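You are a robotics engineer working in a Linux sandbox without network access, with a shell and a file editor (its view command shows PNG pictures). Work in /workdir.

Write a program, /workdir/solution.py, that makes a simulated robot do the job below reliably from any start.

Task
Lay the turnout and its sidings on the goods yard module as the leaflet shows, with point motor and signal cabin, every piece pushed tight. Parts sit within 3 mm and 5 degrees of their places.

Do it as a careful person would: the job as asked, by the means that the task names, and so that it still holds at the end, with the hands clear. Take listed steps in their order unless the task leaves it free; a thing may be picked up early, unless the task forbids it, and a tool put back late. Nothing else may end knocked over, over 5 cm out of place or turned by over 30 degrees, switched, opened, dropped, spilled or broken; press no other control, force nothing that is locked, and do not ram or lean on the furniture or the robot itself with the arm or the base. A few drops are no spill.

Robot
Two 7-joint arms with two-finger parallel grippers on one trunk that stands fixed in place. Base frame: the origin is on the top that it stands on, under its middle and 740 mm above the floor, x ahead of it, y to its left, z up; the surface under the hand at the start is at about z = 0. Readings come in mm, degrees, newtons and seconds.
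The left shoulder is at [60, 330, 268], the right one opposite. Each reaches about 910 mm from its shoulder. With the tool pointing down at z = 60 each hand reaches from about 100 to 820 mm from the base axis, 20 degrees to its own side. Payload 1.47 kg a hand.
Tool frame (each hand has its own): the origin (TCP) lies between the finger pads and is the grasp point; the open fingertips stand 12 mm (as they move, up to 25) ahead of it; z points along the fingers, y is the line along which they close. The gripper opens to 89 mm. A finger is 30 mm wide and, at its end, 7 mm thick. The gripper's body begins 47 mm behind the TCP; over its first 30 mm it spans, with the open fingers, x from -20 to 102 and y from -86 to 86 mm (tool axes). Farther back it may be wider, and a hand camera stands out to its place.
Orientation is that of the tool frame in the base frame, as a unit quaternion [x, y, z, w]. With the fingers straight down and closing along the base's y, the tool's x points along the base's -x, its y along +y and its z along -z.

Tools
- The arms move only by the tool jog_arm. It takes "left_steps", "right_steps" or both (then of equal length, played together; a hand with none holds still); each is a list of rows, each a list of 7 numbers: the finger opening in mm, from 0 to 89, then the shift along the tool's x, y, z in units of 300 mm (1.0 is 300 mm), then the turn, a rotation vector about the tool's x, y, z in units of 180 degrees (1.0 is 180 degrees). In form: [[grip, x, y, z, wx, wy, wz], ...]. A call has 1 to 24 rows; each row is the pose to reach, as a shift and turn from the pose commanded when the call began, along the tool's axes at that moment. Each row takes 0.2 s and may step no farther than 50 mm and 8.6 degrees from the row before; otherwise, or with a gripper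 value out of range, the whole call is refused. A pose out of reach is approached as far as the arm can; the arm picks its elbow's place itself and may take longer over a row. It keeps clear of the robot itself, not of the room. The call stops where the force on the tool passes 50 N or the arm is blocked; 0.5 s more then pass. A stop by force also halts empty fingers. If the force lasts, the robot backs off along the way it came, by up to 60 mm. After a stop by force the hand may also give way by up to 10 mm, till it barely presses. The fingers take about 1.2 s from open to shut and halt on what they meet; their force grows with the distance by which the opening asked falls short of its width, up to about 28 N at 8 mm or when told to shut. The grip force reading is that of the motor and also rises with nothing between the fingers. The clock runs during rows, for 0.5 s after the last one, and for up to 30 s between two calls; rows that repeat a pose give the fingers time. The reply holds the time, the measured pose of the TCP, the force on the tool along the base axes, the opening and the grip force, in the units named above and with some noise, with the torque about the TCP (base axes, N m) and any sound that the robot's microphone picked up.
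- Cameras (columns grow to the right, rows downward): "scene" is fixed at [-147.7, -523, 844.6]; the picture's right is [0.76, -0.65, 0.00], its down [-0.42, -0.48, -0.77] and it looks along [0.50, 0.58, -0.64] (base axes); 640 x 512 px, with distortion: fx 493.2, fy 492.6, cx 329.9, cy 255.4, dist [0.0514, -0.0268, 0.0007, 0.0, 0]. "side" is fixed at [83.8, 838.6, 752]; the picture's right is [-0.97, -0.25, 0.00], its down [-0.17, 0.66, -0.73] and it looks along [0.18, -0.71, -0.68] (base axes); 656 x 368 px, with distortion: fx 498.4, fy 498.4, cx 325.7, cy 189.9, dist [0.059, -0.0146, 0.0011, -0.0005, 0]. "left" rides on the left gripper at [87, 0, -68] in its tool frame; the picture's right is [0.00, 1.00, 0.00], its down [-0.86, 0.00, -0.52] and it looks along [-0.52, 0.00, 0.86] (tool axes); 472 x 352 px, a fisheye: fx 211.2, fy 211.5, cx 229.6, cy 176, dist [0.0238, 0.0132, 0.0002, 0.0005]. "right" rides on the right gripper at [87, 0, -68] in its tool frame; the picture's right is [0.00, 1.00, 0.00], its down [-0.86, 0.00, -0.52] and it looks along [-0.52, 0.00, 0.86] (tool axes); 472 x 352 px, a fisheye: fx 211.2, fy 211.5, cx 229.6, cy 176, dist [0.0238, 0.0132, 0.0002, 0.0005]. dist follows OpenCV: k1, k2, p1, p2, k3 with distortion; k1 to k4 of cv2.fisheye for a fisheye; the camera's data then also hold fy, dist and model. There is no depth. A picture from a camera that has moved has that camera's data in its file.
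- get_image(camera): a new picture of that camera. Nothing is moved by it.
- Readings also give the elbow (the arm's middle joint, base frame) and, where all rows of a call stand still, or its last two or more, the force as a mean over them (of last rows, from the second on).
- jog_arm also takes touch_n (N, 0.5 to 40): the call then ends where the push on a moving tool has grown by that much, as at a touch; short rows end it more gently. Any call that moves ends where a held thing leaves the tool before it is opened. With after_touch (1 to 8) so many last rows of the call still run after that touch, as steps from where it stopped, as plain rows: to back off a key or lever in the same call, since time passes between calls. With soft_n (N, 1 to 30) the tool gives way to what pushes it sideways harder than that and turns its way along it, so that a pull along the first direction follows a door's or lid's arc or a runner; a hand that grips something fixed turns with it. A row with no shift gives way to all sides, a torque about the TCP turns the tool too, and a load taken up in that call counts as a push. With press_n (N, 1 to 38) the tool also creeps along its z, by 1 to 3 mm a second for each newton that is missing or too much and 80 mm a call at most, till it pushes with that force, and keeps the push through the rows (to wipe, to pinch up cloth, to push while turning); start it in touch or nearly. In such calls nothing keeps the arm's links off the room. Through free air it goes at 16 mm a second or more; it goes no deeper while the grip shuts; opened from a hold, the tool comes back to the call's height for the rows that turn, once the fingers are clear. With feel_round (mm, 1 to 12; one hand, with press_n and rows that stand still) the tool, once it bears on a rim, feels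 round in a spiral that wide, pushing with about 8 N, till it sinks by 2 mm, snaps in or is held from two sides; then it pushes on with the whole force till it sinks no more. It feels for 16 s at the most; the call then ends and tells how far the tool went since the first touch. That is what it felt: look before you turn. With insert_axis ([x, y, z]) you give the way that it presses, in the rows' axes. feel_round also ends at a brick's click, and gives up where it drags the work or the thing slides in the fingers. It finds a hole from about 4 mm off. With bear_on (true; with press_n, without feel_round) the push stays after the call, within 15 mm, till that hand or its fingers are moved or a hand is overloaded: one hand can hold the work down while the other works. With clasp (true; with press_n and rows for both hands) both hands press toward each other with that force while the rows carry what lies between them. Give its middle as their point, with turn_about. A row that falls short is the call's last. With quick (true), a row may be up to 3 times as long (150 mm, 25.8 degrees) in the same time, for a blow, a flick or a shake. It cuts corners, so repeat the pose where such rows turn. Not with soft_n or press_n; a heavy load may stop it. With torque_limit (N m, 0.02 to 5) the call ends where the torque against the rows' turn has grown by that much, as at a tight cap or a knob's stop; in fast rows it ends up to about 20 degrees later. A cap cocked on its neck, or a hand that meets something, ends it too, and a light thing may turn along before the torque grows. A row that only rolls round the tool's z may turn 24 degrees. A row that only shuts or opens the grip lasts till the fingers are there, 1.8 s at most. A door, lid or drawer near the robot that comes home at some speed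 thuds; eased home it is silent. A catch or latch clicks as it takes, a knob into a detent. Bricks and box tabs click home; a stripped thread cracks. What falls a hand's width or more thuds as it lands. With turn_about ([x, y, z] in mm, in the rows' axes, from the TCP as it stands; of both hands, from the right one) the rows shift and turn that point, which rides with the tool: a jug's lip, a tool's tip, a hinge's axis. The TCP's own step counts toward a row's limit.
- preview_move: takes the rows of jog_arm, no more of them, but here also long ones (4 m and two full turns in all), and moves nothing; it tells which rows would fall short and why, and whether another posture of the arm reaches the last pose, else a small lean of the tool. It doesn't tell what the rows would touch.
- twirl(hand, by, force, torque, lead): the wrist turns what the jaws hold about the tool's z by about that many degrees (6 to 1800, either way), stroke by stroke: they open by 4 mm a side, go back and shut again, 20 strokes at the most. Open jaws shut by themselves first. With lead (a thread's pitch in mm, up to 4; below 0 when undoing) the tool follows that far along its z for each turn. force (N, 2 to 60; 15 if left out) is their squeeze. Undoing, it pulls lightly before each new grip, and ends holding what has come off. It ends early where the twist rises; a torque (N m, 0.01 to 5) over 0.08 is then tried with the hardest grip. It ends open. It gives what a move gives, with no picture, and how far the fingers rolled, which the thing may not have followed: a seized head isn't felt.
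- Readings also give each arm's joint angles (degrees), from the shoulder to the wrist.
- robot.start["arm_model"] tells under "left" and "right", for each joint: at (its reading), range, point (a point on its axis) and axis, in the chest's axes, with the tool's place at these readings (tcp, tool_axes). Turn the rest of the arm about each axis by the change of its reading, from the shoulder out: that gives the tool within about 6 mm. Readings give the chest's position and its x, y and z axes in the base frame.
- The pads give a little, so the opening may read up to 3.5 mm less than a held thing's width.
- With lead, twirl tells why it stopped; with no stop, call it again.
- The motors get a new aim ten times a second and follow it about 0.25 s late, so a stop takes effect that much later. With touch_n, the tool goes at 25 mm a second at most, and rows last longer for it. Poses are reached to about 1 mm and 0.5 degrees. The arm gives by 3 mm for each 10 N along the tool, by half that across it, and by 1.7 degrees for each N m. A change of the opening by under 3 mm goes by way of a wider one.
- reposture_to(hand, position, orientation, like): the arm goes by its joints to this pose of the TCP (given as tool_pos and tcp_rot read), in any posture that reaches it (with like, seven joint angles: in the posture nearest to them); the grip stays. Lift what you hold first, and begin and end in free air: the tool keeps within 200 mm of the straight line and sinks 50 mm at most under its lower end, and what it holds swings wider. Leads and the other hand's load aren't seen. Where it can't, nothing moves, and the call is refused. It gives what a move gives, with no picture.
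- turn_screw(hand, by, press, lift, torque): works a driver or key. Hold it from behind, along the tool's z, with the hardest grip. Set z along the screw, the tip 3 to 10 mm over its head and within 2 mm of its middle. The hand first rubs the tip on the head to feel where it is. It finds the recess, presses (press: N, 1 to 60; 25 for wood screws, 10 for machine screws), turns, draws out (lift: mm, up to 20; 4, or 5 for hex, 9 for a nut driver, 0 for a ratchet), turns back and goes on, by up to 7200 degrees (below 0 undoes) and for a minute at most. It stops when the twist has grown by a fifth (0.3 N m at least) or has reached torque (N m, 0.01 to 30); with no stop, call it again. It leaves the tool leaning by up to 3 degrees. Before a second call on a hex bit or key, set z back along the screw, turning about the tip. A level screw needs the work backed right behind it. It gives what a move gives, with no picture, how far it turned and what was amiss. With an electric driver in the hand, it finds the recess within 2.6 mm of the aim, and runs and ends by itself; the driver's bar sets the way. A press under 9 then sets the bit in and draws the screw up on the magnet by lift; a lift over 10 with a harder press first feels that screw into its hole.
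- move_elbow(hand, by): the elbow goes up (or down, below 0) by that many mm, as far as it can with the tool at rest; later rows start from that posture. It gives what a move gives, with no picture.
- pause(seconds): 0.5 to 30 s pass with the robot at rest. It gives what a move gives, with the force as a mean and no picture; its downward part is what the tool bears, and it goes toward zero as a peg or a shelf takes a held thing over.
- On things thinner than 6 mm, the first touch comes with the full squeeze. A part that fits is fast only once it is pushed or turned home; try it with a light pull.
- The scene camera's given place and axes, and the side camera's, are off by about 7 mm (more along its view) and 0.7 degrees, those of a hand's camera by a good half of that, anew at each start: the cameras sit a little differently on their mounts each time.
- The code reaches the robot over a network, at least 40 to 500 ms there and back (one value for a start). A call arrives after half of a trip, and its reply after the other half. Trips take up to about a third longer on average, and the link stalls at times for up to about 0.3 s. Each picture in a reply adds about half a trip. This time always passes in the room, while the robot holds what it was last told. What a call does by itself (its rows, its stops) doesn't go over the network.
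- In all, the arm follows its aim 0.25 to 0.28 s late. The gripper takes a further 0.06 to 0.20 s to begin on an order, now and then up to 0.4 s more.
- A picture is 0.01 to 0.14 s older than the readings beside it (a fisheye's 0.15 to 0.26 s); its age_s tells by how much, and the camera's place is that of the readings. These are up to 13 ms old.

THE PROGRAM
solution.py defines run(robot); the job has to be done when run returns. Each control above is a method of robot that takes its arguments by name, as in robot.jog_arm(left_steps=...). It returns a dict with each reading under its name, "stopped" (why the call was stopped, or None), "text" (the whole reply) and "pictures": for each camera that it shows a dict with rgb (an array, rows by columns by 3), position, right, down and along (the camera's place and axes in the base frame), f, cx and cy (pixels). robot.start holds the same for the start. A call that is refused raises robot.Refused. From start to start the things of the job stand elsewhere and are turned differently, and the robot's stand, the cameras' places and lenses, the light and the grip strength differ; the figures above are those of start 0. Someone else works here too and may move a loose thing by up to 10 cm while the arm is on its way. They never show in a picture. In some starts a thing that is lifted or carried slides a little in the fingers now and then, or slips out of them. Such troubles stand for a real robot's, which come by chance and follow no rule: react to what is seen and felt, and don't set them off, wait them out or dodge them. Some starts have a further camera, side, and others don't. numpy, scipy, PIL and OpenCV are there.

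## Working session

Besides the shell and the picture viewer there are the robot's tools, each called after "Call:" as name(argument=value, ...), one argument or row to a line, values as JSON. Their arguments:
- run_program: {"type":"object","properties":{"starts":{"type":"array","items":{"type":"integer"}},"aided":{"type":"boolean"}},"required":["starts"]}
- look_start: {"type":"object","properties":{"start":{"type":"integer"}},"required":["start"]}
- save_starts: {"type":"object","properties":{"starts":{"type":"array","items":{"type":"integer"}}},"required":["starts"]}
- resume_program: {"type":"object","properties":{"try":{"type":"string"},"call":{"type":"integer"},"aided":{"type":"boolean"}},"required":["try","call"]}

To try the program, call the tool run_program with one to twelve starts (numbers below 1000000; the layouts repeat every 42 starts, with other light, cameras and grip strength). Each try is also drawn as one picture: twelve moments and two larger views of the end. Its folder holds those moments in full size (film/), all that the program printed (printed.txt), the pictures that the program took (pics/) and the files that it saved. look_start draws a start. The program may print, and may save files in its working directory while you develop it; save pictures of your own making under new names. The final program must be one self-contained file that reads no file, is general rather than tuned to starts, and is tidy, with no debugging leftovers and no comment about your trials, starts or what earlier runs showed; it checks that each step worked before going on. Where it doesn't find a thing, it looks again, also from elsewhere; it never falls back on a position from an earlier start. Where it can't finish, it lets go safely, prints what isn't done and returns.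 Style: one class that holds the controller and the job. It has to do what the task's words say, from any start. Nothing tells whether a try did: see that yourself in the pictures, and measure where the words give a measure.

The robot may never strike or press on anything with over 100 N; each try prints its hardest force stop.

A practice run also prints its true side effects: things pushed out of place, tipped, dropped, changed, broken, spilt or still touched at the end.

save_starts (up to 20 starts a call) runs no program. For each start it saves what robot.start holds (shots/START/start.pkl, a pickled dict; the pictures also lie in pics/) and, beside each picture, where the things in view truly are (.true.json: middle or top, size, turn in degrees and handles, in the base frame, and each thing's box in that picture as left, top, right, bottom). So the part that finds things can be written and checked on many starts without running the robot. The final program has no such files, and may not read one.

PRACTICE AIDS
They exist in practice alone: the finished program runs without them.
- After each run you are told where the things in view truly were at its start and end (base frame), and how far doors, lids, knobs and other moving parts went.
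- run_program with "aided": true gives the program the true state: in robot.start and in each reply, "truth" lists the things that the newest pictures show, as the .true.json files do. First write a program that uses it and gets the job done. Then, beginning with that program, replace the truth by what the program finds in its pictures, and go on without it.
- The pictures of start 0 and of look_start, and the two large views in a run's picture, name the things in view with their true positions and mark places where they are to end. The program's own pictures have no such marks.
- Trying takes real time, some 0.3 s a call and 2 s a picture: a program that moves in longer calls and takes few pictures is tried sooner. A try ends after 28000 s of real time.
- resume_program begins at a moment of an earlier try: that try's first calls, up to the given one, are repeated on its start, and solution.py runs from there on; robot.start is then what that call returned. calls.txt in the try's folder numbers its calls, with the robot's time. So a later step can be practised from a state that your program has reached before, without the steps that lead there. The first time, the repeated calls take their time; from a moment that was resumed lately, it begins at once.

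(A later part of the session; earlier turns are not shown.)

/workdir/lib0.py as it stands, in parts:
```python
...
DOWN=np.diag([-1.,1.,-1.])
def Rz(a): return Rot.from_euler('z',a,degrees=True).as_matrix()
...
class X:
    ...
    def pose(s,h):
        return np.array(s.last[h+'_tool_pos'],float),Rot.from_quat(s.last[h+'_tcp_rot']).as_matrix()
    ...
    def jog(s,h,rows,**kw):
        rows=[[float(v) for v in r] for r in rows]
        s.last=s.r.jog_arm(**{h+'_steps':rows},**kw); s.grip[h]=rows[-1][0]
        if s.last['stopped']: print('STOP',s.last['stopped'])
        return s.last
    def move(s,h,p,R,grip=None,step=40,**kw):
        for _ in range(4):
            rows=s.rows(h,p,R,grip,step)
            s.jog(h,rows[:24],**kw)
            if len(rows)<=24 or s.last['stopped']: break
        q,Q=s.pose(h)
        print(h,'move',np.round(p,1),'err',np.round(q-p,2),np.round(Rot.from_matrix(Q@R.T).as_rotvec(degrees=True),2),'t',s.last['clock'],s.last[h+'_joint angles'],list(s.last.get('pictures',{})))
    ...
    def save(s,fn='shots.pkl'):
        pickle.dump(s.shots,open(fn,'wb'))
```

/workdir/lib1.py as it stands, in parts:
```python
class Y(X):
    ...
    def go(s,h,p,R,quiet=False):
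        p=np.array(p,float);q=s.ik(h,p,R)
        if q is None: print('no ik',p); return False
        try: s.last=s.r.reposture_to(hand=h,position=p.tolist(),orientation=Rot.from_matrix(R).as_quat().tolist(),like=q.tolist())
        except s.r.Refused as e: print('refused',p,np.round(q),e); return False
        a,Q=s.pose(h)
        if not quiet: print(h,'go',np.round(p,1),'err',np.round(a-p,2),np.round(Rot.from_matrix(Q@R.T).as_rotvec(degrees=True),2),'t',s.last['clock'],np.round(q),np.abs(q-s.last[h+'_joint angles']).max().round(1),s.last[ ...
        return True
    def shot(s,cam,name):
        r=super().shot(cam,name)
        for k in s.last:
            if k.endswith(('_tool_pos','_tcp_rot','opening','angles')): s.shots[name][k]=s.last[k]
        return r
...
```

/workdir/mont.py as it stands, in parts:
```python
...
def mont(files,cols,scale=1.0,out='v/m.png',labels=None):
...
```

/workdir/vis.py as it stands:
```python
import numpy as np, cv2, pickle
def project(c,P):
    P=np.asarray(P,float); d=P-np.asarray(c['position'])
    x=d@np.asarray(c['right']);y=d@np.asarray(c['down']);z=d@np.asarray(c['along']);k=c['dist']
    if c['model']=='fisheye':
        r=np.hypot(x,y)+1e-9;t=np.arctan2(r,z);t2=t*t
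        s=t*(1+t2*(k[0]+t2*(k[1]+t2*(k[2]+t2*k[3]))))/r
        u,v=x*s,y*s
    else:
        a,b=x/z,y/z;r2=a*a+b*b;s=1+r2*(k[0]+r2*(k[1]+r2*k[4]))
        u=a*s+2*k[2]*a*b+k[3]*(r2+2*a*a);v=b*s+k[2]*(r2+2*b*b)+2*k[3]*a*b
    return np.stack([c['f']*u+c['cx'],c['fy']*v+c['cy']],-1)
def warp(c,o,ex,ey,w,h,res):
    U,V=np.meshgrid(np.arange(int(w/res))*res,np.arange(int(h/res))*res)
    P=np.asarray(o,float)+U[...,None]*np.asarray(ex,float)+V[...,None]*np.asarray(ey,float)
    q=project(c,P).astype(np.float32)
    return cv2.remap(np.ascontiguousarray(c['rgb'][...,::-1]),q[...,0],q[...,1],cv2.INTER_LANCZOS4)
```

View /workdir/v/m.png

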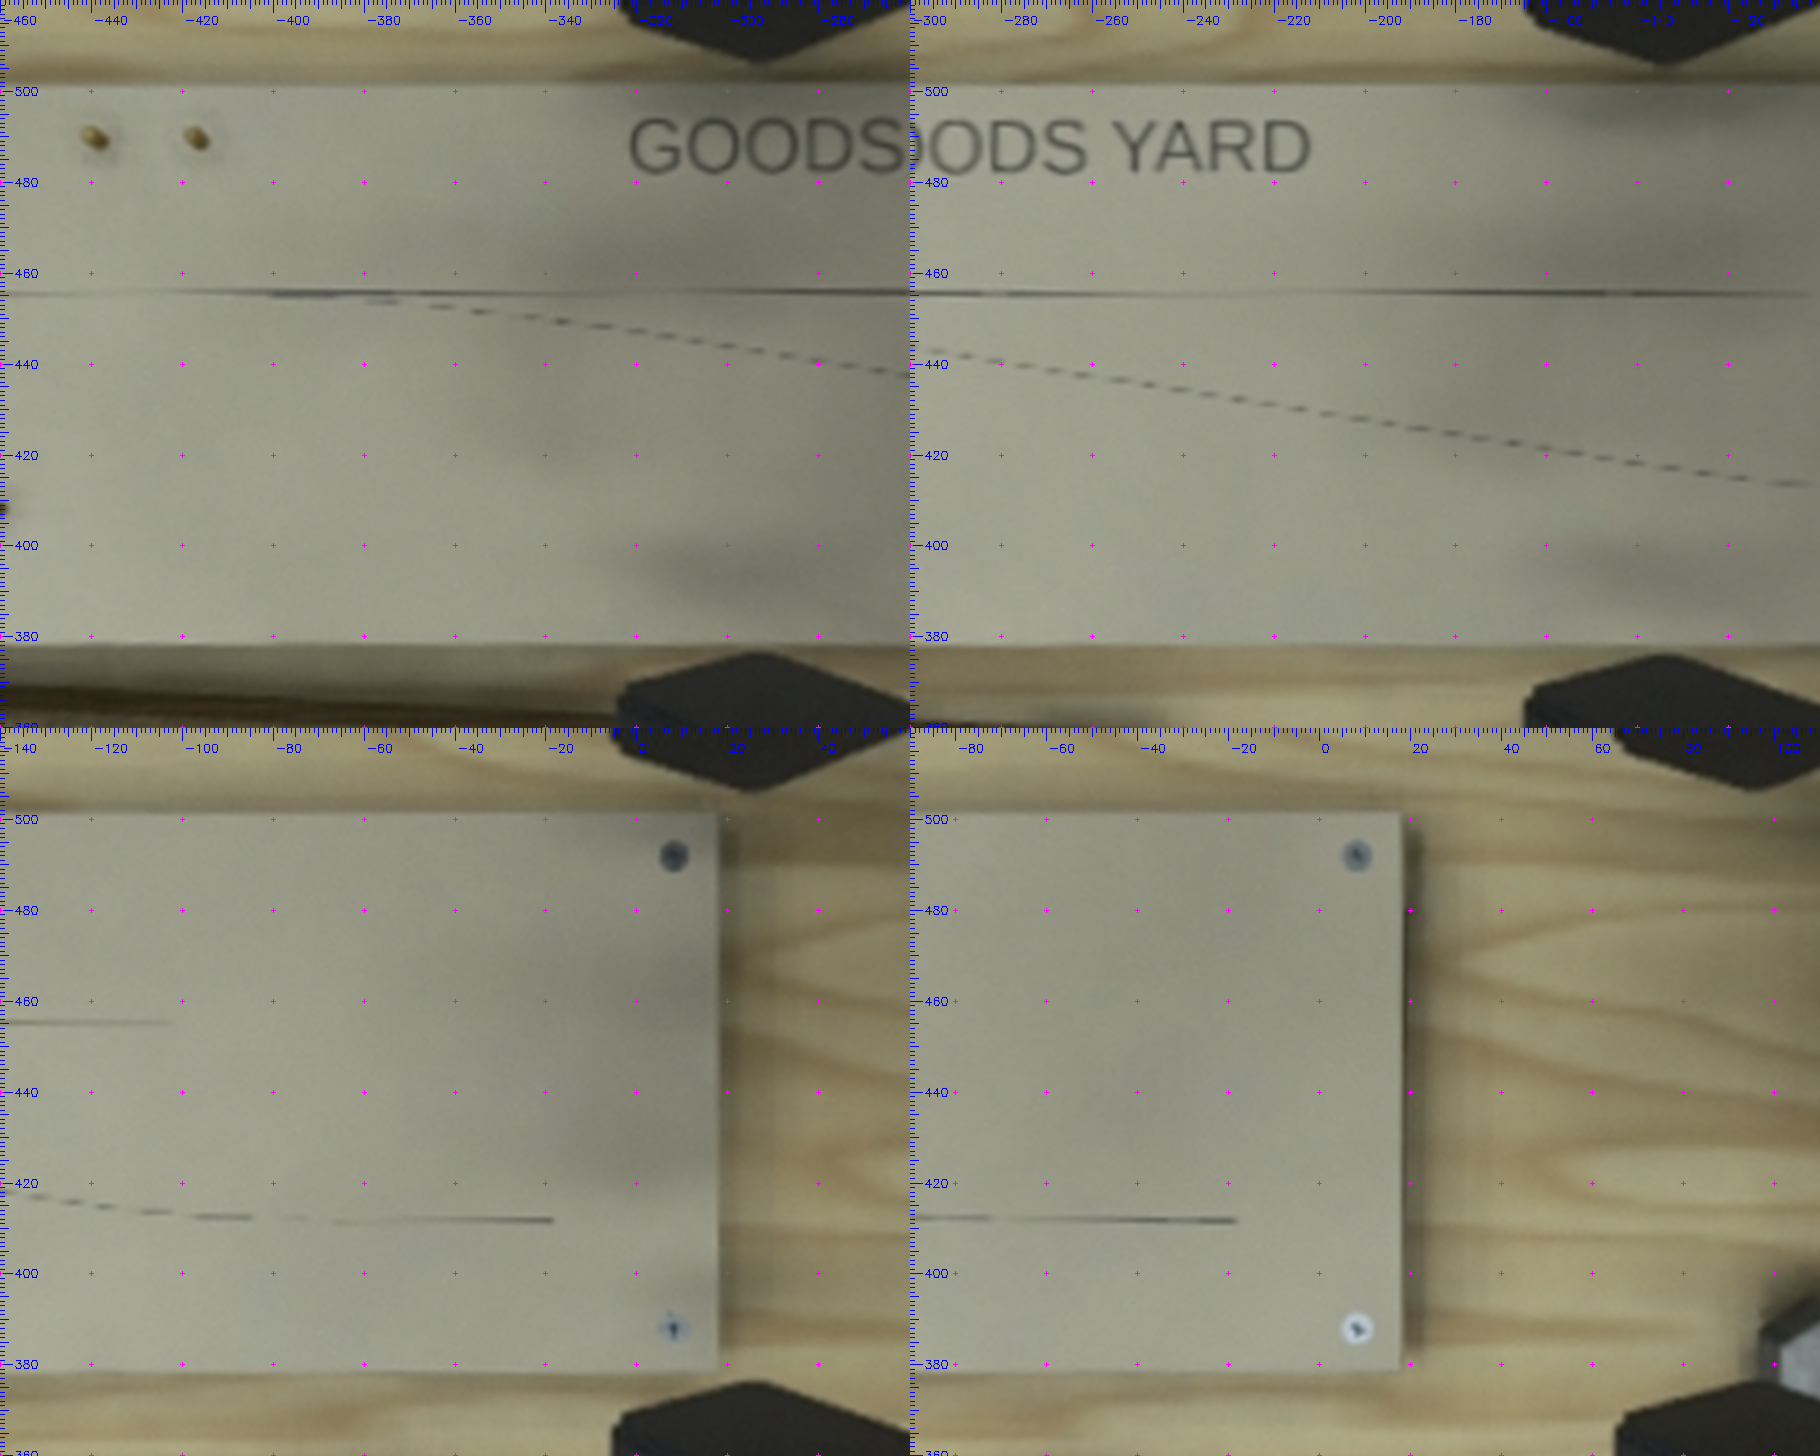

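```bash
cd /workdir; cat > exp5.py <<'E'
def run(robot):
    x=Y(robot)
    T={t['name']:t for t in robot.start['truth']}
    x.go('right',[300,-450,337],Rz(-90)@DOWN)
    x.go('left',[350,500,250],Rz(-90)@DOWN)
    def st(tag):
        l=x.last;p,R=x.pose('left')
        snd=[t for t in l['text'].split('\n') if not t.startswith(('left_','right_','chest','clock','left joints'))]
        print(tag,p,np.round(Rot.from_matrix(R@(Rz(-90)@DOWN).T).as_rotvec(degrees=True),1),'F',l['left_wrist_force'],'T',l['left_torque'],'o',l['left_opening'],l['left_grasp_force'],snd)
    def rel(d,g,n=1,hold=2,**kw):
        R=x.pose('left')[1];v=R.T@np.array(d,float)/300
        x.jog('left',[[g,*(v*k/n),0,0,0] for k in range(1,n+1)]+[[g,*v,0,0,0]]*hold,**kw)
    def lay(name,c,yaw,tgt,nsteps):
        R=Rz(yaw-90)@DOWN
        x.go('left',[c[0],c[1],90],R)
        rel([0,0,0],42,hold=0)
        x.move('left',[c[0],c[1],27.5],R,step=15);st('down');x.shot('left',name+'_pre')
        rel([0,0,0],0,hold=0);st('closed')
        rel([0,0,0],0,hold=2);st('closed');x.shot('left',name+'_closed')
        rel([0,0,50],0,n=4);st('lifted');x.shot('left',name+'_lifted')
        R=Rz(-90)@DOWN
        x.move('left',[tgt[0],tgt[1]-13,75],R,step=20);st('over');x.shot('left',name+'_over')
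        x.move('left',[tgt[0],tgt[1]-13,43],R,step=10);st('low')
        for i in range(7):
            rel([0,0,-0.8],0);st('dz')
            if x.last['left_wrist_force'][2]>2: break
        x.shot('left',name+'_down')
        for i in range(nsteps):
            rel([0,1,0],0);st('push')
            if abs(x.last['left_wrist_force'][1])>25: break
        x.shot('left',name+'_pushed')
        for i in range(8):
            rel([0,-1,0],0);st('back')
            if x.last['left_wrist_force'][1]>3: break
        rel([0,0,0],36,hold=0);st('open');x.shot('left',name+'_open')
        rel([0,0,50],36,n=3);st('up');x.shot('left',name+'_up')
    t=T['feeder track section'];a=np.radians(t['yaw']);d=np.array([-np.sin(a),np.cos(a)])
    lay('feeder',np.array(t['centre'][:2])-3.5*d,t['yaw'],[455.7,507.5-32],26)
    x.save()
E
cat lib0.py lib1.py exp5.py > solution.py
```

```text
(no output)
```

Call:
run_program(
  starts=[1],
  aided=true,
)

```text
start 1: the program ran to its end; ended at 89 s after 61 calls; force stops 0; side effects: none; picture: runs/008_start1/film.png
truly, at the start (base frame, mm): feeder track section middle [259.0, 499.0, 10.0], turned -16.0 degrees; turnout section middle [335.0, 371.0, 9.0], turned -3.0 degrees; level crossing section middle [239.0, 275.0, 9.0], turned 29.0 degrees; red buffer stop middle [238.0, 174.0, 13.0], turned 4.0 degrees; curved track section middle [330.0, 123.0, 9.0], turned 11.0 degrees; concrete buffer stop middle [312.0, -29.0, 14.0], turned -29.0 degrees; point motor middle [244.0, 407.0, 9.0], turned -67.0 degrees; signal cabin middle [176.0, 435.0, 23.0], turned 32.0 degrees; pier footing middle [365.0, -112.0, 11.0], turned -91.0 degrees; grey cleaning caddy middle [187.0, 715.0, 12.0], turned -90.0 degrees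; stone abutment middle [250.0, -114.0, 31.0], turned 94.0 degrees; pier footing middle [365.0, -174.0, 11.0], turned -91.0 degrees; goods yard leaflet middle [659.0, 191.0, 133.0], turned -87.0 degrees; girder span middle [297.0, -165.0, 8.0], turned -92.0 degrees; pier footing middle [365.0, -236.0, 11.0], turned -93.0 degrees
truly, at the end (base frame, mm): feeder track section middle [297.0, 502.0, 11.0], turned -158.0 degrees; turnout section middle [335.0, 371.0, 9.0], turned -3.0 degrees; level crossing section middle [239.0, 275.0, 9.0], turned 29.0 degrees; red buffer stop middle [238.0, 174.0, 13.0], turned 4.0 degrees; curved track section middle [330.0, 123.0, 9.0], turned 11.0 degrees; concrete buffer stop middle [312.0, -29.0, 14.0], turned -29.0 degrees; point motor middle [244.0, 407.0, 9.0], turned -67.0 degrees; signal cabin middle [176.0, 435.0, 23.0], turned 32.0 degrees; oil bottle middle [437.0, 636.0, 36.0], turned -90.0 degrees; swab tube middle [437.0, 691.0, 43.0], turned -90.0 degrees; rail cleaner bottle middle [437.0, 752.0, 48.0], turned -90.0 degrees; girder span middle [297.0, -421.0, 8.0], turned -92.0 degrees; track deck middle [242.0, -357.0, 8.0], turned -90.0 degrees; goods yard leaflet middle [659.0, 191.0, 133.0], turned -87.0 degrees; girder span middle [297.0, -293.0, 8.0], turned -92.0 degrees; grey cleaning caddy middle [187.0, 715.0, 12.0], turned -90.0 degrees
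 [-0.   0.2 -0. ] F [-0.1, -0.6, 0.2] T [0.03, 0.0, 0.01] o 0.0 16.2 []
push [455.7 473.9  37.2] [-0.   0.2 -0. ] F [-0.5, -0.3, -0.2] T [0.02, 0.04, 0.02] o 0.0 16.3 []
push [455.7 473.8  37.2] [-0.   0.2 -0. ] F [-0.6, -0.6, 0.9] T [0.02, 0.04, 0.0] o 0.0 16.2 []
push [455.7 475.   36.9] [-0.   0.2 -0. ] F [-0.1, 0.3, 0.5] T [0.0, 0.0, -0.03] o 0.0 16.5 []
push [455.4 476.6  37. ] [-0.   0.2 -0. ] F [1.0, -0.3, -1.4] T [-0.03, -0.03, 0.02] o 0.0 16.5 []
push [456.  477.3  37.1] [-0.   0.2 -0. ] F [-0.1, -1.5, -0.5] T [0.03, 0.04, 0.02] o 0.0 17.1 []
push [455.1 478.   37. ] [ 0.1  0.2 -0. ] F [0.0, -0.2, -0.2] T [-0.03, -0.01, -0.03] o 0.0 16.8 []
push [455.4 478.7  36.8] [-0.   0.2 -0. ] F [-0.1, -0.3, -0.4] T [-0.03, 0.02, -0.01] o 0.0 17.1 []
push [455.3 480.1  36.7] [-0.   0.2 -0. ] F [-0.3, 0.8, 0.9] T [0.02, 0.03, -0.02] o 0.0 17.2 []
push [455.1 481.3  36.9] [-0.   0.2 -0. ] F [-0.2, -0.1, 0.4] T [0.03, -0.03, -0.01] o 0.0 16.4 []
push [455.7 482.1  36.6] [-0.   0.2 -0. ] F [-0.4, -0.4, 0.6] T [-0.02, 0.01, 0.02] o 0.0 16.4 []
push [455.5 483.6  36.9] [-0.   0.2 -0. ] F [0.6, -0.3, 0.8] T [-0.03, -0.01, -0.01] o 0.0 16.6 []
push [455.5 483.6  36.9] [-0.   0.2 -0. ] F [-0.1, 0.0, -0.4] T [-0.01, 0.01, 0.02] o 0.0 16.2 []
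push [455.3 485.   36.9] [-0.   0.2 -0. ] F [-0.4, 0.1, -0.6] T [0.0, 0.04, 0.02] o 0.0 16.4 []
push [455.9 485.8  37.8] [ 0.1  0.2 -0. ] F [-0.3, 0.1, -0.8] T [-0.01, 0.01, -0.05] o 0.0 16.6 []
push [455.5 487.1  37.4] [-0.   0.2 -0. ] F [0.3, -0.1, 0.1] T [0.03, 0.01, -0.03] o 0.0 16.8 []
back [455.7 485.6  37.8] [ 0.1  0.2 -0. ] F [-0.1, -0.7, -0.3] T [0.0, 0.01, 0.02] o 0.0 16.5 []
back [455.7 485.7  37.7] [-0.   0.2 -0. ] F [0.1, 0.1, -0.2] T [0.0, -0.01, 0.0] o 0.0 16.4 []
back [456.2 484.5  37.5] [ 0.1  0.2 -0. ] F [1.0, -0.4, 0.3] T [-0.04, 0.02, 0.02] o 0.0 16.3 []
back [455.8 482.8  37.4] [ 0.1  0.2 -0. ] F [-0.1, 0.3, 0.2] T [-0.01, -0.01, 0.04] o 0.0 16.8 []
back [455.8 482.9  37.4] [-0.   0.2 -0. ] F [-0.1, 0.2, 0.5] T [0.01, 0.02, 0.01] o 0.0 16.5 []
back [455.6 481.3  37.1] [-0.   0.3 -0. ] F [0.1, 0.8, 0.3] T [0.0, 0.01, 0.0] o 0.0 16.8 []
back [455.6 480.9  37.1] [-0.   0.2 -0. ] F [-0.6, 0.1, 0.8] T [-0.04, 0.03, 0.0] o 0.0 16.5 []
back [455.9 479.5  37.1] [ 0.1  0.2 -0. ] F [0.4, 0.2, 0.1] T [0.0, 0.0, -0.01] o 0.0 16.9 []
open [455.9 479.5  37. ] [-0.   0.2 -0. ] F [0.2, 0.1, -0.3] T [0.02, -0.03, 0.0] o 35.9 0.1 []
up [455.8 479.3  87.4] [-0.   0.2 -0. ] F [-0.2, -0.1, -0.1] T [0.02, 0.04, -0.02] o 35.9 0.1 []
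```

```bash
cd /workdir; cat runs/008_start1/printed.txt | cut -c1-220; python3 - <<'E'
from vis import *; from mont import mont
S=pickle.load(open('runs/008_start1/shots.pkl','rb'))
ks=list(S)
mont([np.ascontiguousarray(S[k]['rgb'][...,::-1]) for k in ks],3,1.35,'v/m.png',ks)
E
```

```text
right go [ 300. -450.  337.] err [0.8 0.6 0. ] [ 0.08 -0.08  0.16] t 3.0 [ -18.  -42.   -6.  134.   -4.   87. -112.] 1.1 None
left go [350. 500. 250.] err [-0.2  0.2 -0.1] [ 0.08 -0.08 -0.16] t 5.8 [-36. -27.   5. 139.   2.  68.  57.] 0.4 None
left go [258.  495.6  90. ] err [0.06 0.76 0.2 ] [ 0.    0.   -0.01] t 7.6 [-40. -29.   1. 169.   0.  40.  34.] 0.9 None
left move [258.  495.6  27.5] err [ 0.26 -0.84  0.  ] [-0.07  0.09 -0.01] t 11.2 [-39.5, -12.9, -0.3, 171.5, -0.2, 21.5, 34.4] []
down [258.3 494.8  27.5] [ -0.1   0.1 -16. ] F [0.0, -0.7, -0.2] T [-0.01, 0.01, 0.02] o 42.3 0.1 []
closed [258.  494.7  27.6] [ -0.1   0.1 -16. ] F [-0.7, 0.2, 0.7] T [0.01, 0.03, 0.04] o 22.1 28.4 []
closed [258.  494.7  27.6] [ -0.1   0.1 -16. ] F [-0.3, -0.7, 0.0] T [-0.01, -0.03, 0.04] o 22.1 28.5 []
lifted [258.5 495.9  77.1] [ -0.1   0.1 -16. ] F [0.4, 0.9, -0.6] T [0.03, -0.01, 0.01] o 0.0 12.4 []
STOP stopped in row 1 (left hand): the held thing left the tool; the commanded pose is now the measured one
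left move [455.7 462.5  75. ] err [-197.    33.8    1.9] [ -0.16  -0.   -16.01] t 18.7 [-39.5, -26.1, -0.5, 169.8, -0.3, 36.3, 34.3] []
over [258.7 496.3  76.9] [ -0.2  -0.  -16. ] F [-0.1, -0.2, 0.2] T [-0.04, -0.02, -0.02] o 0.0 17.1 ['stopped in row 1 (left hand): the held thing left the tool; the commanded pose is now the measured one']
left move [455.7 462.5  43. ] err [-0.4 -0.6 -0.3] [-0.    0.32 -0.  ] t 24.2 [-29.8, 10.3, 11.0, 139.8, -4.2, 30.4, 74.6] []
low [455.3 461.9  42.7] [-0.   0.3 -0. ] F [-1.4, -0.2, 0.5] T [-0.01, 0.0, 0.0] o 0.0 16.7 []
dz [456.  461.4  41.8] [ 0.1  0.2 -0. ] F [1.2, -0.1, 0.5] T [-0.03, 0.0, 0.01] o 0.0 16.4 []
dz [455.9 461.4  40.6] [-0.   0.2 -0. ] F [0.4, -0.5, -0.6] T [0.04, -0.01, -0.02] o 0.0 16.9 []
dz [455.9 461.4  40.6] [-0.   0.2 -0. ] F [-0.3, 0.2, 0.1] T [0.04, 0.0, 0.02] o 0.0 16.9 []
dz [455.6 461.2  39.3] [-0.   0.2 -0. ] F [0.2, -0.1, -0.6] T [0.02, -0.02, 0.01] o 0.0 16.9 []
dz [455.6 461.4  38.2] [-0.   0.2 -0. ] F [0.1, -0.9, 0.0] T [-0.02, -0.03, 0.01] o 0.0 16.7 []
dz [455.6 461.4  38.2] [-0.   0.2 -0. ] F [-0.9, 0.4, -0.6] T [0.0, 0.01, -0.02] o 0.0 16.6 []
dz [455.7 461.4  37.2] [-0.   0.2 -0. ] F [0.1, -0.4, -0.2] T [0.0, -0.03, -0.03] o 0.0 17.0 []
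push [455.4 462.8  37.1] [-0.   0.2 -0. ] F [0.0, 0.1, 0.1] T [0.02, -0.04, -0.01] o 0.0 16.8 []
push [455.4 462.7  37.1] [-0.   0.2 -0. ] F [0.2, -0.5, -1.4] T [-0.03, 0.01, -0.03] o 0.0 16.5 []
push [455.2 464.1  37.1] [-0.   0.2 -0. ] F [-0.4, 0.6, -0.7] T [-0.04, 0.03, 0.01] o 0.0 16.7 []
push [455.8 464.8  37. ] [-0.   0.2 -0. ] F [0.3, 0.4, 0.5] T [0.02, 0.01, -0.02] o 0.0 16.7 []
push [455.6 466.2  37. ] [-0.   0.2 -0. ] F [-0.2, 0.1, -0.2] T [0.01, -0.01, -0.02] o 0.0 16.2 []
push [456.2 466.9  36.9] [-0.   0.2 -0. ] F [-0.6, 0.4, 0.2] T [0.0, 0.01, -0.03] o 0.0 16.1 []
push [455.2 467.5  36.9] [ 0.1  0.2 -0. ] F [-0.1, -0.2, 0.6] T [0.0, -0.01, 0.04] o 0.0 16.7 []
push [455.4 469.   36.9] [-0.   0.2 -0. ] F [0.7, -0.2, 0.9] T [-0.03, 0.01, -0.03] o 0.0 16.4 []
push [455.9 470.   36.9] [-0.   0.2 -0. ] F [0.0, 0.0, 0.5] T [0.01, -0.01, -0.01] o 0.0 16.3 []
push [455.8 471.2  36.7] [-0.   0.2 -0. ] F [0.2, -1.0, 0.1] T [0.0, 0.01, -0.05] o 0.0 16.4 []
push [456.2 472.2  36.8] [-0.   0.2 -0. ] F [-0.1, -0.6, 0.2] T [0.03, 0.0, 0.01] o 0.0 16.2 []
push [455.7 473.9  37.2] [-0.   0.2 -0. ] F [-0.5, -0.3, -0.2] T [0.02, 0.04, 0.02] o 0.0 16.3 []
push [455.7 473.8  37.2] [-0.   0.2 -0. ] F [-0.6, -0.6, 0.9] T [0.02, 0.04, 0.0] o 0.0 16.2 []
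push [455.7 475.   36.9] [-0.   0.2 -0. ] F [-0.1, 0.3, 0.5] T [0.0, 0.0, -0.03] o 0.0 16.5 []
push [455.4 476.6  37. ] [-0.   0.2 -0. ] F [1.0, -0.3, -1.4] T [-0.03, -0.03, 0.02] o 0.0 16.5 []
push [456.  477.3  37.1] [-0.   0.2 -0. ] F [-0.1, -1.5, -0.5] T [0.03, 0.04, 0.02] o 0.0 17.1 []
push [455.1 478.   37. ] [ 0.1  0.2 -0. ] F [0.0, -0.2, -0.2] T [-0.03, -0.01, -0.03] o 0.0 16.8 []
push [455.4 478.7  36.8] [-0.   0.2 -0. ] F [-0.1, -0.3, -0.4] T [-0.03, 0.02, -0.01] o 0.0 17.1 []
push [455.3 480.1  36.7] [-0.   0.2 -0. ] F [-0.3, 0.8, 0.9] T [0.02, 0.03, -0.02] o 0.0 17.2 []
push [455.1 481.3  36.9] [-0.   0.2 -0. ] F [-0.2, -0.1, 0.4] T [0.03, -0.03, -0.01] o 0.0 16.4 []
push [455.7 482.1  36.6] [-0.   0.2 -0. ] F [-0.4, -0.4, 0.6] T [-0.02, 0.01, 0.02] o 0.0 16.4 []
push [455.5 483.6  36.9] [-0.   0.2 -0. ] F [0.6, -0.3, 0.8] T [-0.03, -0.01, -0.01] o 0.0 16.6 []
push [455.5 483.6  36.9] [-0.   0.2 -0. ] F [-0.1, 0.0, -0.4] T [-0.01, 0.01, 0.02] o 0.0 16.2 []
push [455.3 485.   36.9] [-0.   0.2 -0. ] F [-0.4, 0.1, -0.6] T [0.0, 0.04, 0.02] o 0.0 16.4 []
push [455.9 485.8  37.8] [ 0.1  0.2 -0. ] F [-0.3, 0.1, -0.8] T [-0.01, 0.01, -0.05] o 0.0 16.6 []
push [455.5 487.1  37.4] [-0.   0.2 -0. ] F [0.3, -0.1, 0.1] T [0.03, 0.01, -0.03] o 0.0 16.8 []
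back [455.7 485.6  37.8] [ 0.1  0.2 -0. ] F [-0.1, -0.7, -0.3] T [0.0, 0.01, 0.02] o 0.0 16.5 []
back [455.7 485.7  37.7] [-0.   0.2 -0. ] F [0.1, 0.1, -0.2] T [0.0, -0.01, 0.0] o 0.0 16.4 []
back [456.2 484.5  37.5] [ 0.1  0.2 -0. ] F [1.0, -0.4, 0.3] T [-0.04, 0.02, 0.02] o 0.0 16.3 []
back [455.8 482.8  37.4] [ 0.1  0.2 -0. ] F [-0.1, 0.3, 0.2] T [-0.01, -0.01, 0.04] o 0.0 16.8 []
back [455.8 482.9  37.4] [-0.   0.2 -0. ] F [-0.1, 0.2, 0.5] T [0.01, 0.02, 0.01] o 0.0 16.5 []
back [455.6 481.3  37.1] [-0.   0.3 -0. ] F [0.1, 0.8, 0.3] T [0.0, 0.01, 0.0] o 0.0 16.8 []
back [455.6 480.9  37.1] [-0.   0.2 -0. ] F [-0.6, 0.1, 0.8] T [-0.04, 0.03, 0.0] o 0.0 16.5 []
back [455.9 479.5  37.1] [ 0.1  0.2 -0. ] F [0.4, 0.2, 0.1] T [0.0, 0.0, -0.01] o 0.0 16.9 []
open [455.9 479.5  37. ] [-0.   0.2 -0. ] F [0.2, 0.1, -0.3] T [0.02, -0.03, 0.0] o 35.9 0.1 []
up [455.8 479.3  87.4] [-0.   0.2 -0. ] F [-0.2, -0.1, -0.1] T [0.02, 0.04, -0.02] o 35.9 0.1 []
```

View /workdir/v/m.png

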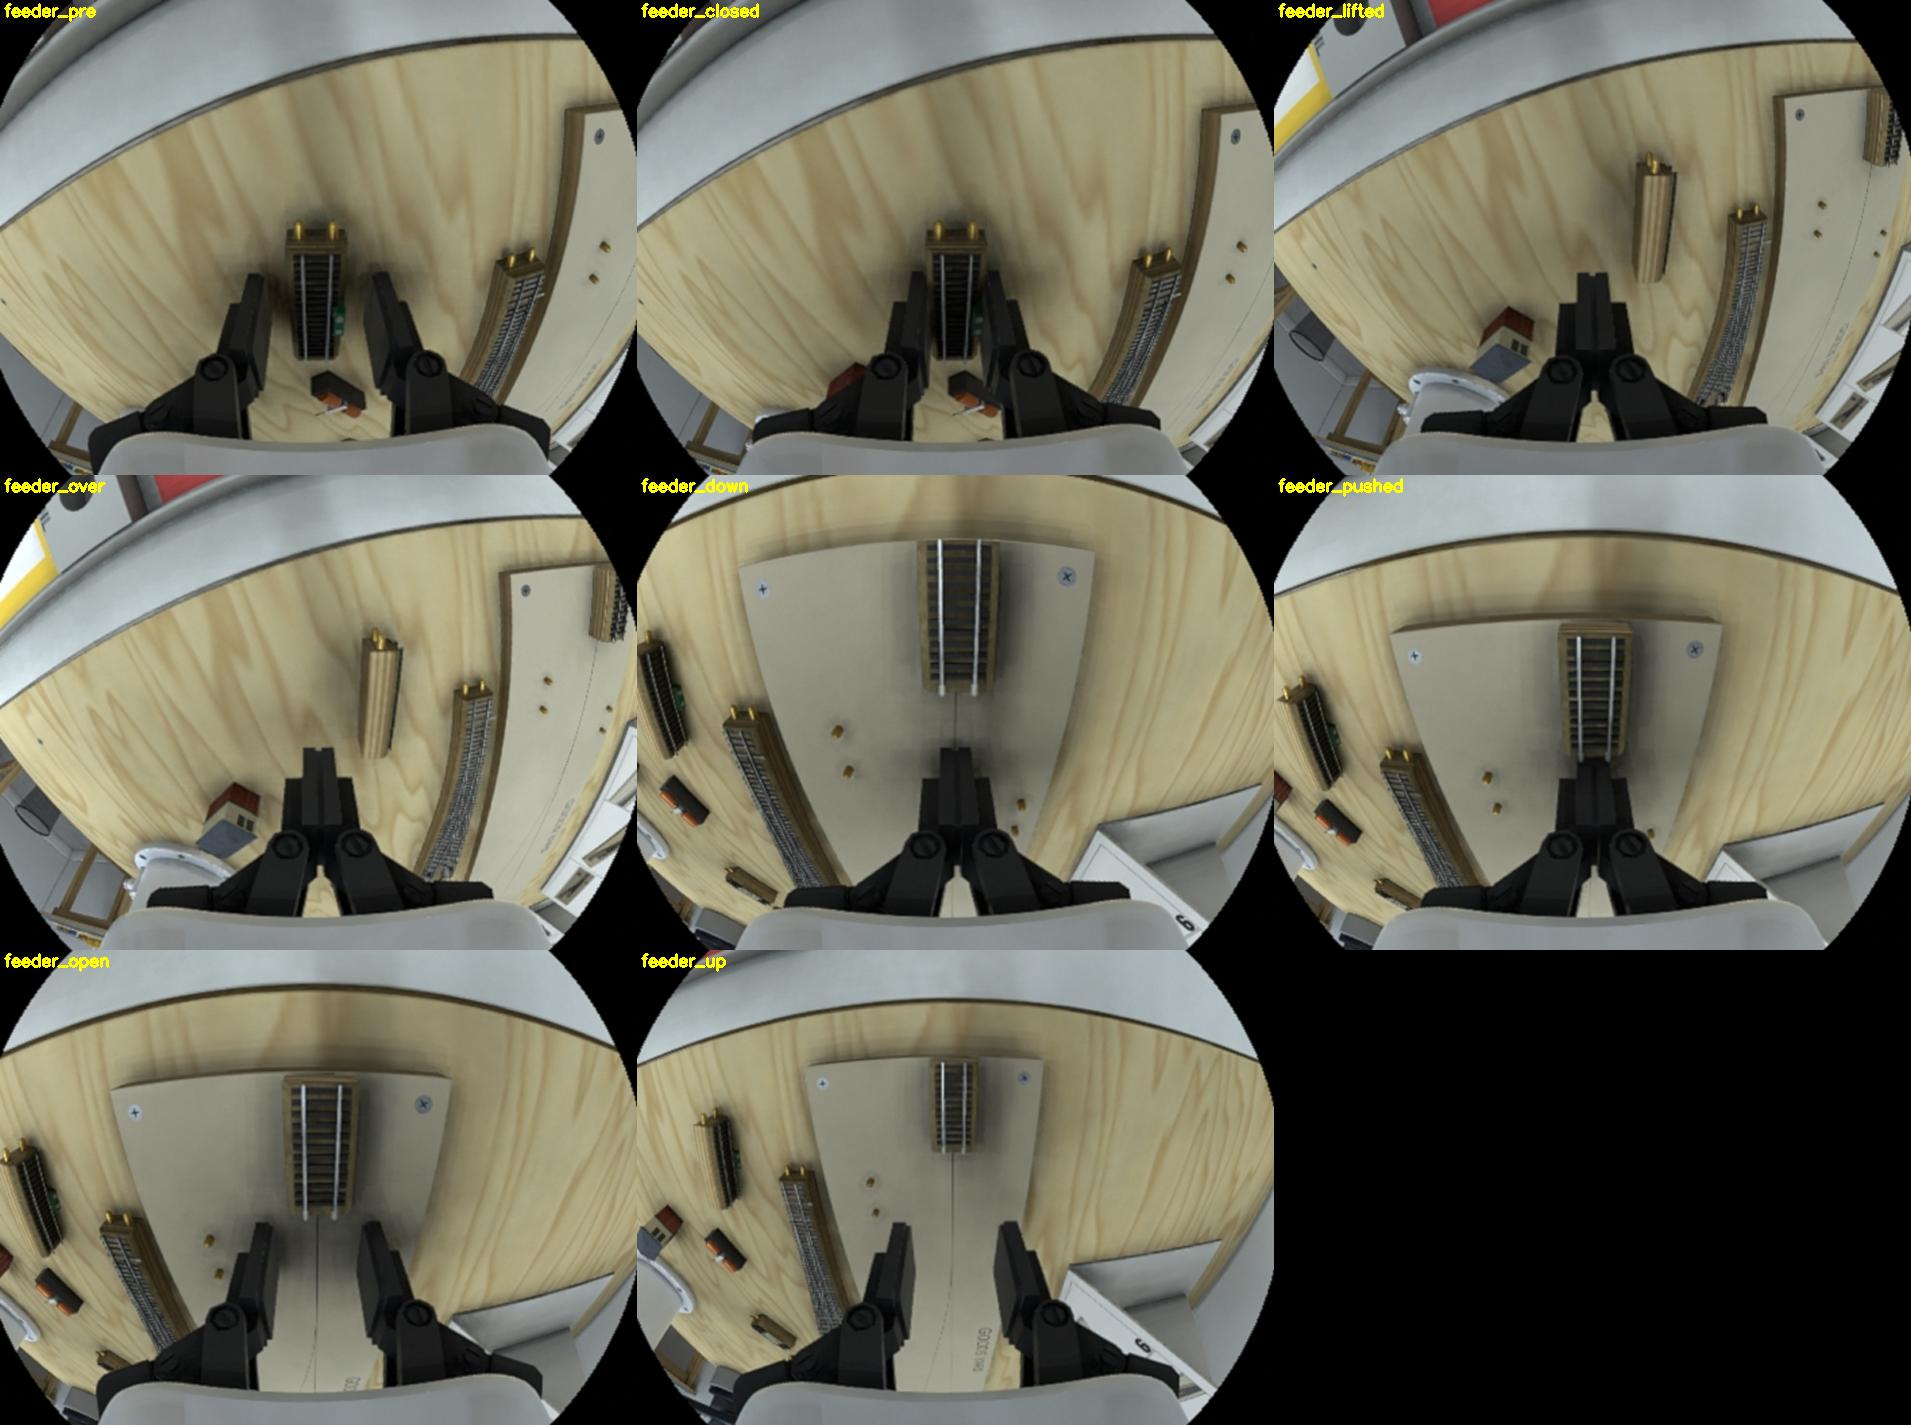

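```bash
cd /workdir; cat > lib2.py <<'E'
class Z(Y):
    def st(x,tag,ref=None):
        l=x.last;p,R=x.pose('left');ref=Rz(-90)@DOWN if ref is None else ref
        snd=[t for t in l['text'].split('\n') if not t.startswith(('left_','right_','chest','clock','left joints'))]
        print(tag,l['clock'],p,np.round(Rot.from_matrix(R@ref.T).as_rotvec(degrees=True),1),'F',l['left_wrist_force'],'T',l['left_torque'],'o',l['left_opening'],l['left_grasp_force'],snd)
    def rel(x,d,g,n=1,hold=2,**kw):
        R=x.pose('left')[1];v=R.T@np.array(d,float)/300
        x.jog('left',[[g,*(v*k/n),0,0,0] for k in range(1,n+1)]+[[g,*v,0,0,0]]*hold,**kw)
E
cat > exp5.py <<'E'
def run(robot):
    x=Z(robot);st,rel=x.st,x.rel
    T={t['name']:t for t in robot.start['truth']}
    x.go('right',[300,-450,337],Rz(-90)@DOWN)
    x.go('left',[350,500,250],Rz(-90)@DOWN)
    x.go('left',[440,200,60],Rz(-90)@DOWN)
    for g in (89,60,42,22,0):
        rel([0,0,0],g,hold=0)
        rel([0,0,-45],g,n=15,hold=0,touch_n=3);st(f'touch{g}')
        x.last=robot.pause(seconds=0.5);st('  mean')
        rel([0,0,20],g,hold=0)
    x.go('left',[350,500,150],Rz(-90)@DOWN)
    def lay(name,c,yaw,tgt,nsteps):
        R=Rz(yaw-90)@DOWN
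        x.go('left',[c[0],c[1],90],R)
        rel([0,0,0],42,hold=0)
        x.move('left',[c[0],c[1],26.5],R,step=15);st('down');x.shot('left',name+'_pre')
        rel([0,0,0],0,hold=0);st('closed')
        for i in range(5):
            rel([0,0,10],0,hold=0);st('lifted')
            if x.last['left_opening']<10: x.shot('left','lost');return
        x.shot('left',name+'_lifted')
        R=Rz(-90)@DOWN
        x.move('left',[tgt[0],tgt[1]-13,75],R,step=20);st('over');x.shot('left',name+'_over')
        if x.last['left_opening']<10: return
        x.move('left',[tgt[0],tgt[1]-13,42],R,step=10);st('low')
        for i in range(7):
            rel([0,0,-0.8],0);st('dz')
            if x.last['left_wrist_force'][2]>2: break
        x.shot('left',name+'_down')
        for i in range(nsteps):
            rel([0,1,0],0);st('push')
            if abs(x.last['left_wrist_force'][1])>25: break
        x.shot('left',name+'_pushed')
        for i in range(8):
            rel([0,-1,0],0);st('back')
            if x.last['left_wrist_force'][1]>3: break
        rel([0,0,0],36,hold=0);st('open');x.shot('left',name+'_open')
        rel([0,0,50],36,n=3);st('up');x.shot('left',name+'_up')
    t=T['feeder track section'];a=np.radians(t['yaw']);d=np.array([-np.sin(a),np.cos(a)])
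    lay('feeder',np.array(t['centre'][:2])-3.5*d,t['yaw'],[455.7,507.5-32],22)
    x.save()
E
cat lib0.py lib1.py lib2.py exp5.py > solution.py
```

```text
(no output)
```

Call:
run_program(
  starts=[1],
  aided=true,
)

```text
start 1: the program ran to its end; ended at 118 s after 81 calls; force stops 0; side effects: none; picture: runs/009_start1/film.png
truly, at the start (base frame, mm): feeder track section middle [259.0, 499.0, 10.0], turned -16.0 degrees; turnout section middle [335.0, 371.0, 9.0], turned -3.0 degrees; level crossing section middle [239.0, 275.0, 9.0], turned 29.0 degrees; red buffer stop middle [238.0, 174.0, 13.0], turned 4.0 degrees; curved track section middle [330.0, 123.0, 9.0], turned 11.0 degrees; concrete buffer stop middle [312.0, -29.0, 14.0], turned -29.0 degrees; point motor middle [244.0, 407.0, 9.0], turned -67.0 degrees; signal cabin middle [176.0, 435.0, 23.0], turned 32.0 degrees; pier footing middle [365.0, -112.0, 11.0], turned -91.0 degrees; grey cleaning caddy middle [187.0, 715.0, 12.0], turned -90.0 degrees; stone abutment middle [250.0, -114.0, 31.0], turned 94.0 degrees; pier footing middle [365.0, -174.0, 11.0], turned -91.0 degrees; goods yard leaflet middle [659.0, 191.0, 133.0], turned -87.0 degrees; girder span middle [297.0, -165.0, 8.0], turned -92.0 degrees; pier footing middle [365.0, -236.0, 11.0], turned -93.0 degrees
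truly, at the end (base frame, mm): feeder track section middle [456.0, 479.0, 22.0], turned 0.0 degrees; turnout section middle [335.0, 371.0, 9.0], turned -3.0 degrees; level crossing section middle [239.0, 275.0, 9.0], turned 29.0 degrees; red buffer stop middle [238.0, 174.0, 13.0], turned 4.0 degrees; curved track section middle [330.0, 123.0, 9.0], turned 11.0 degrees; concrete buffer stop middle [312.0, -29.0, 14.0], turned -29.0 degrees; point motor middle [244.0, 407.0, 9.0], turned -67.0 degrees; signal cabin middle [176.0, 435.0, 23.0], turned 32.0 degrees; oil bottle middle [437.0, 636.0, 36.0], turned -90.0 degrees; swab tube middle [437.0, 691.0, 43.0], turned -90.0 degrees; rail cleaner bottle middle [437.0, 752.0, 48.0], turned -90.0 degrees; girder span middle [297.0, -421.0, 8.0], turned -92.0 degrees; goods yard leaflet middle [659.0, 191.0, 133.0], turned -87.0 degrees; track deck middle [242.0, -357.0, 8.0], turned -90.0 degrees; girder span middle [297.0, -293.0, 8.0], turned -92.0 degrees; grey cleaning caddy middle [187.0, 715.0, 12.0], turned -90.0 degrees
h 83.4 [455.3 471.1  37.8] [ 0.1 -0.2  0.1] F [1.1, -2.4, 3.2] T [0.0, 0.04, 0.0] o 22.1 27.7 []
push 84.8 [455.8 473.4  37.5] [ 0.1 -0.2  0.2] F [-0.8, -1.0, 2.4] T [0.03, 0.04, 0.01] o 22.1 28.4 []
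push 86.2 [455.6 473.8  37.6] [ 0.2 -0.3  0.2] F [2.0, -1.6, 1.9] T [0.03, 0.01, -0.05] o 22.1 27.4 []
push 87.6 [455.8 475.   37.6] [ 0.1 -0.2  0.2] F [0.9, -2.0, 2.0] T [0.02, 0.03, -0.02] o 22.1 27.4 []
push 89.1 [455.8 475.7  37.6] [ 0.1 -0.2  0.2] F [1.3, -1.5, 2.6] T [0.0, 0.02, -0.02] o 22.1 28.5 []
push 90.5 [455.8 476.7  37.8] [ 0.2 -0.2  0.2] F [0.8, -2.8, 3.4] T [0.04, 0.02, -0.09] o 22.1 28.0 ['heard: snap']
push 91.9 [455.7 476.8  37.9] [ 0.1 -0.4  0.1] F [1.4, -4.8, 3.2] T [0.05, -0.07, 0.0] o 22.1 27.8 []
push 93.3 [455.7 476.8  37.9] [ 0.2 -0.3  0.2] F [1.2, -5.3, 4.3] T [0.02, -0.03, -0.02] o 22.1 27.6 []
push 94.8 [455.7 476.8  37.9] [ 0.  -0.3 -0. ] F [0.5, -9.0, 4.5] T [0.02, -0.06, 0.04] o 22.1 28.0 []
push 96.2 [455.7 476.8  37.9] [ 0.  -0.2 -0. ] F [0.8, -8.4, 4.9] T [0.03, 0.0, 0.04] o 22.1 28.1 []
push 97.6 [455.7 476.9  37.8] [-0.1 -0.2 -0.2] F [2.0, -11.2, 4.7] T [-0.05, -0.03, 0.12] o 22.1 27.3 []
push 99.0 [455.8 476.9  37.8] [-0.2 -0.1 -0.2] F [-0.4, -12.2, 5.3] T [-0.06, -0.01, 0.11] o 22.1 27.9 []
push 100.5 [455.8 477.   37.8] [-0.2 -0.1 -0.2] F [1.8, -14.3, 6.2] T [-0.12, -0.01, 0.11] o 22.1 27.8 []
push 101.9 [455.8 477.   37.7] [-0.3 -0.  -0.2] F [0.9, -14.1, 6.0] T [-0.15, 0.0, 0.11] o 22.1 27.8 []
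back 103.8 [455.8 477.   37.7] [-0.3 -0.  -0.2] F [0.1, -13.8, 5.9] T [-0.17, 0.05, 0.1] o 22.1 28.1 []
back 105.3 [455.8 477.1  37.7] [-0.5 -0.  -0.1] F [-0.3, -11.3, 5.5] T [-0.23, 0.05, 0.08] o 22.1 27.9 []
back 106.7 [455.8 477.1  37.7] [-0.5 -0.2 -0.1] F [2.0, -9.4, 4.0] T [-0.32, 0.04, 0.05] o 22.1 28.1 []
back 108.1 [455.8 477.1  37.7] [-0.6 -0.1 -0.1] F [1.3, -7.1, 4.9] T [-0.31, 0.04, -0.04] o 22.1 27.5 []
back 109.5 [455.8 477.1  37.7] [-0.5 -0.2 -0. ] F [2.1, -8.1, 3.8] T [-0.27, 0.02, -0.06] o 22.1 27.4 []
back 110.9 [455.8 477.1  37.7] [-0.4 -0.1 -0. ] F [0.9, -5.6, 2.3] T [-0.24, 0.07, -0.05] o 22.1 28.5 []
back 112.3 [455.8 477.1  37.7] [-0.2 -0.1 -0. ] F [0.8, -2.9, 2.9] T [-0.23, 0.04, -0.06] o 22.1 28.2 []
back 113.7 [455.8 477.   37.7] [-0.3 -0.2 -0. ] F [2.5, -1.3, 2.4] T [-0.15, 0.09, -0.09] o 22.1 27.8 []
open 115.5 [455.  477.3  36.9] [ 0.  -0.2 -0. ] F [-0.5, -0.1, -0.2] T [-0.01, 0.02, 0.01] o 35.7 0.1 []
up 117.8 [455.  477.2  86.3] [ 0.  -0.2 -0. ] F [0.0, 0.1, 0.0] T [0.01, -0.01, -0.04] o 35.7 0.1 []
```

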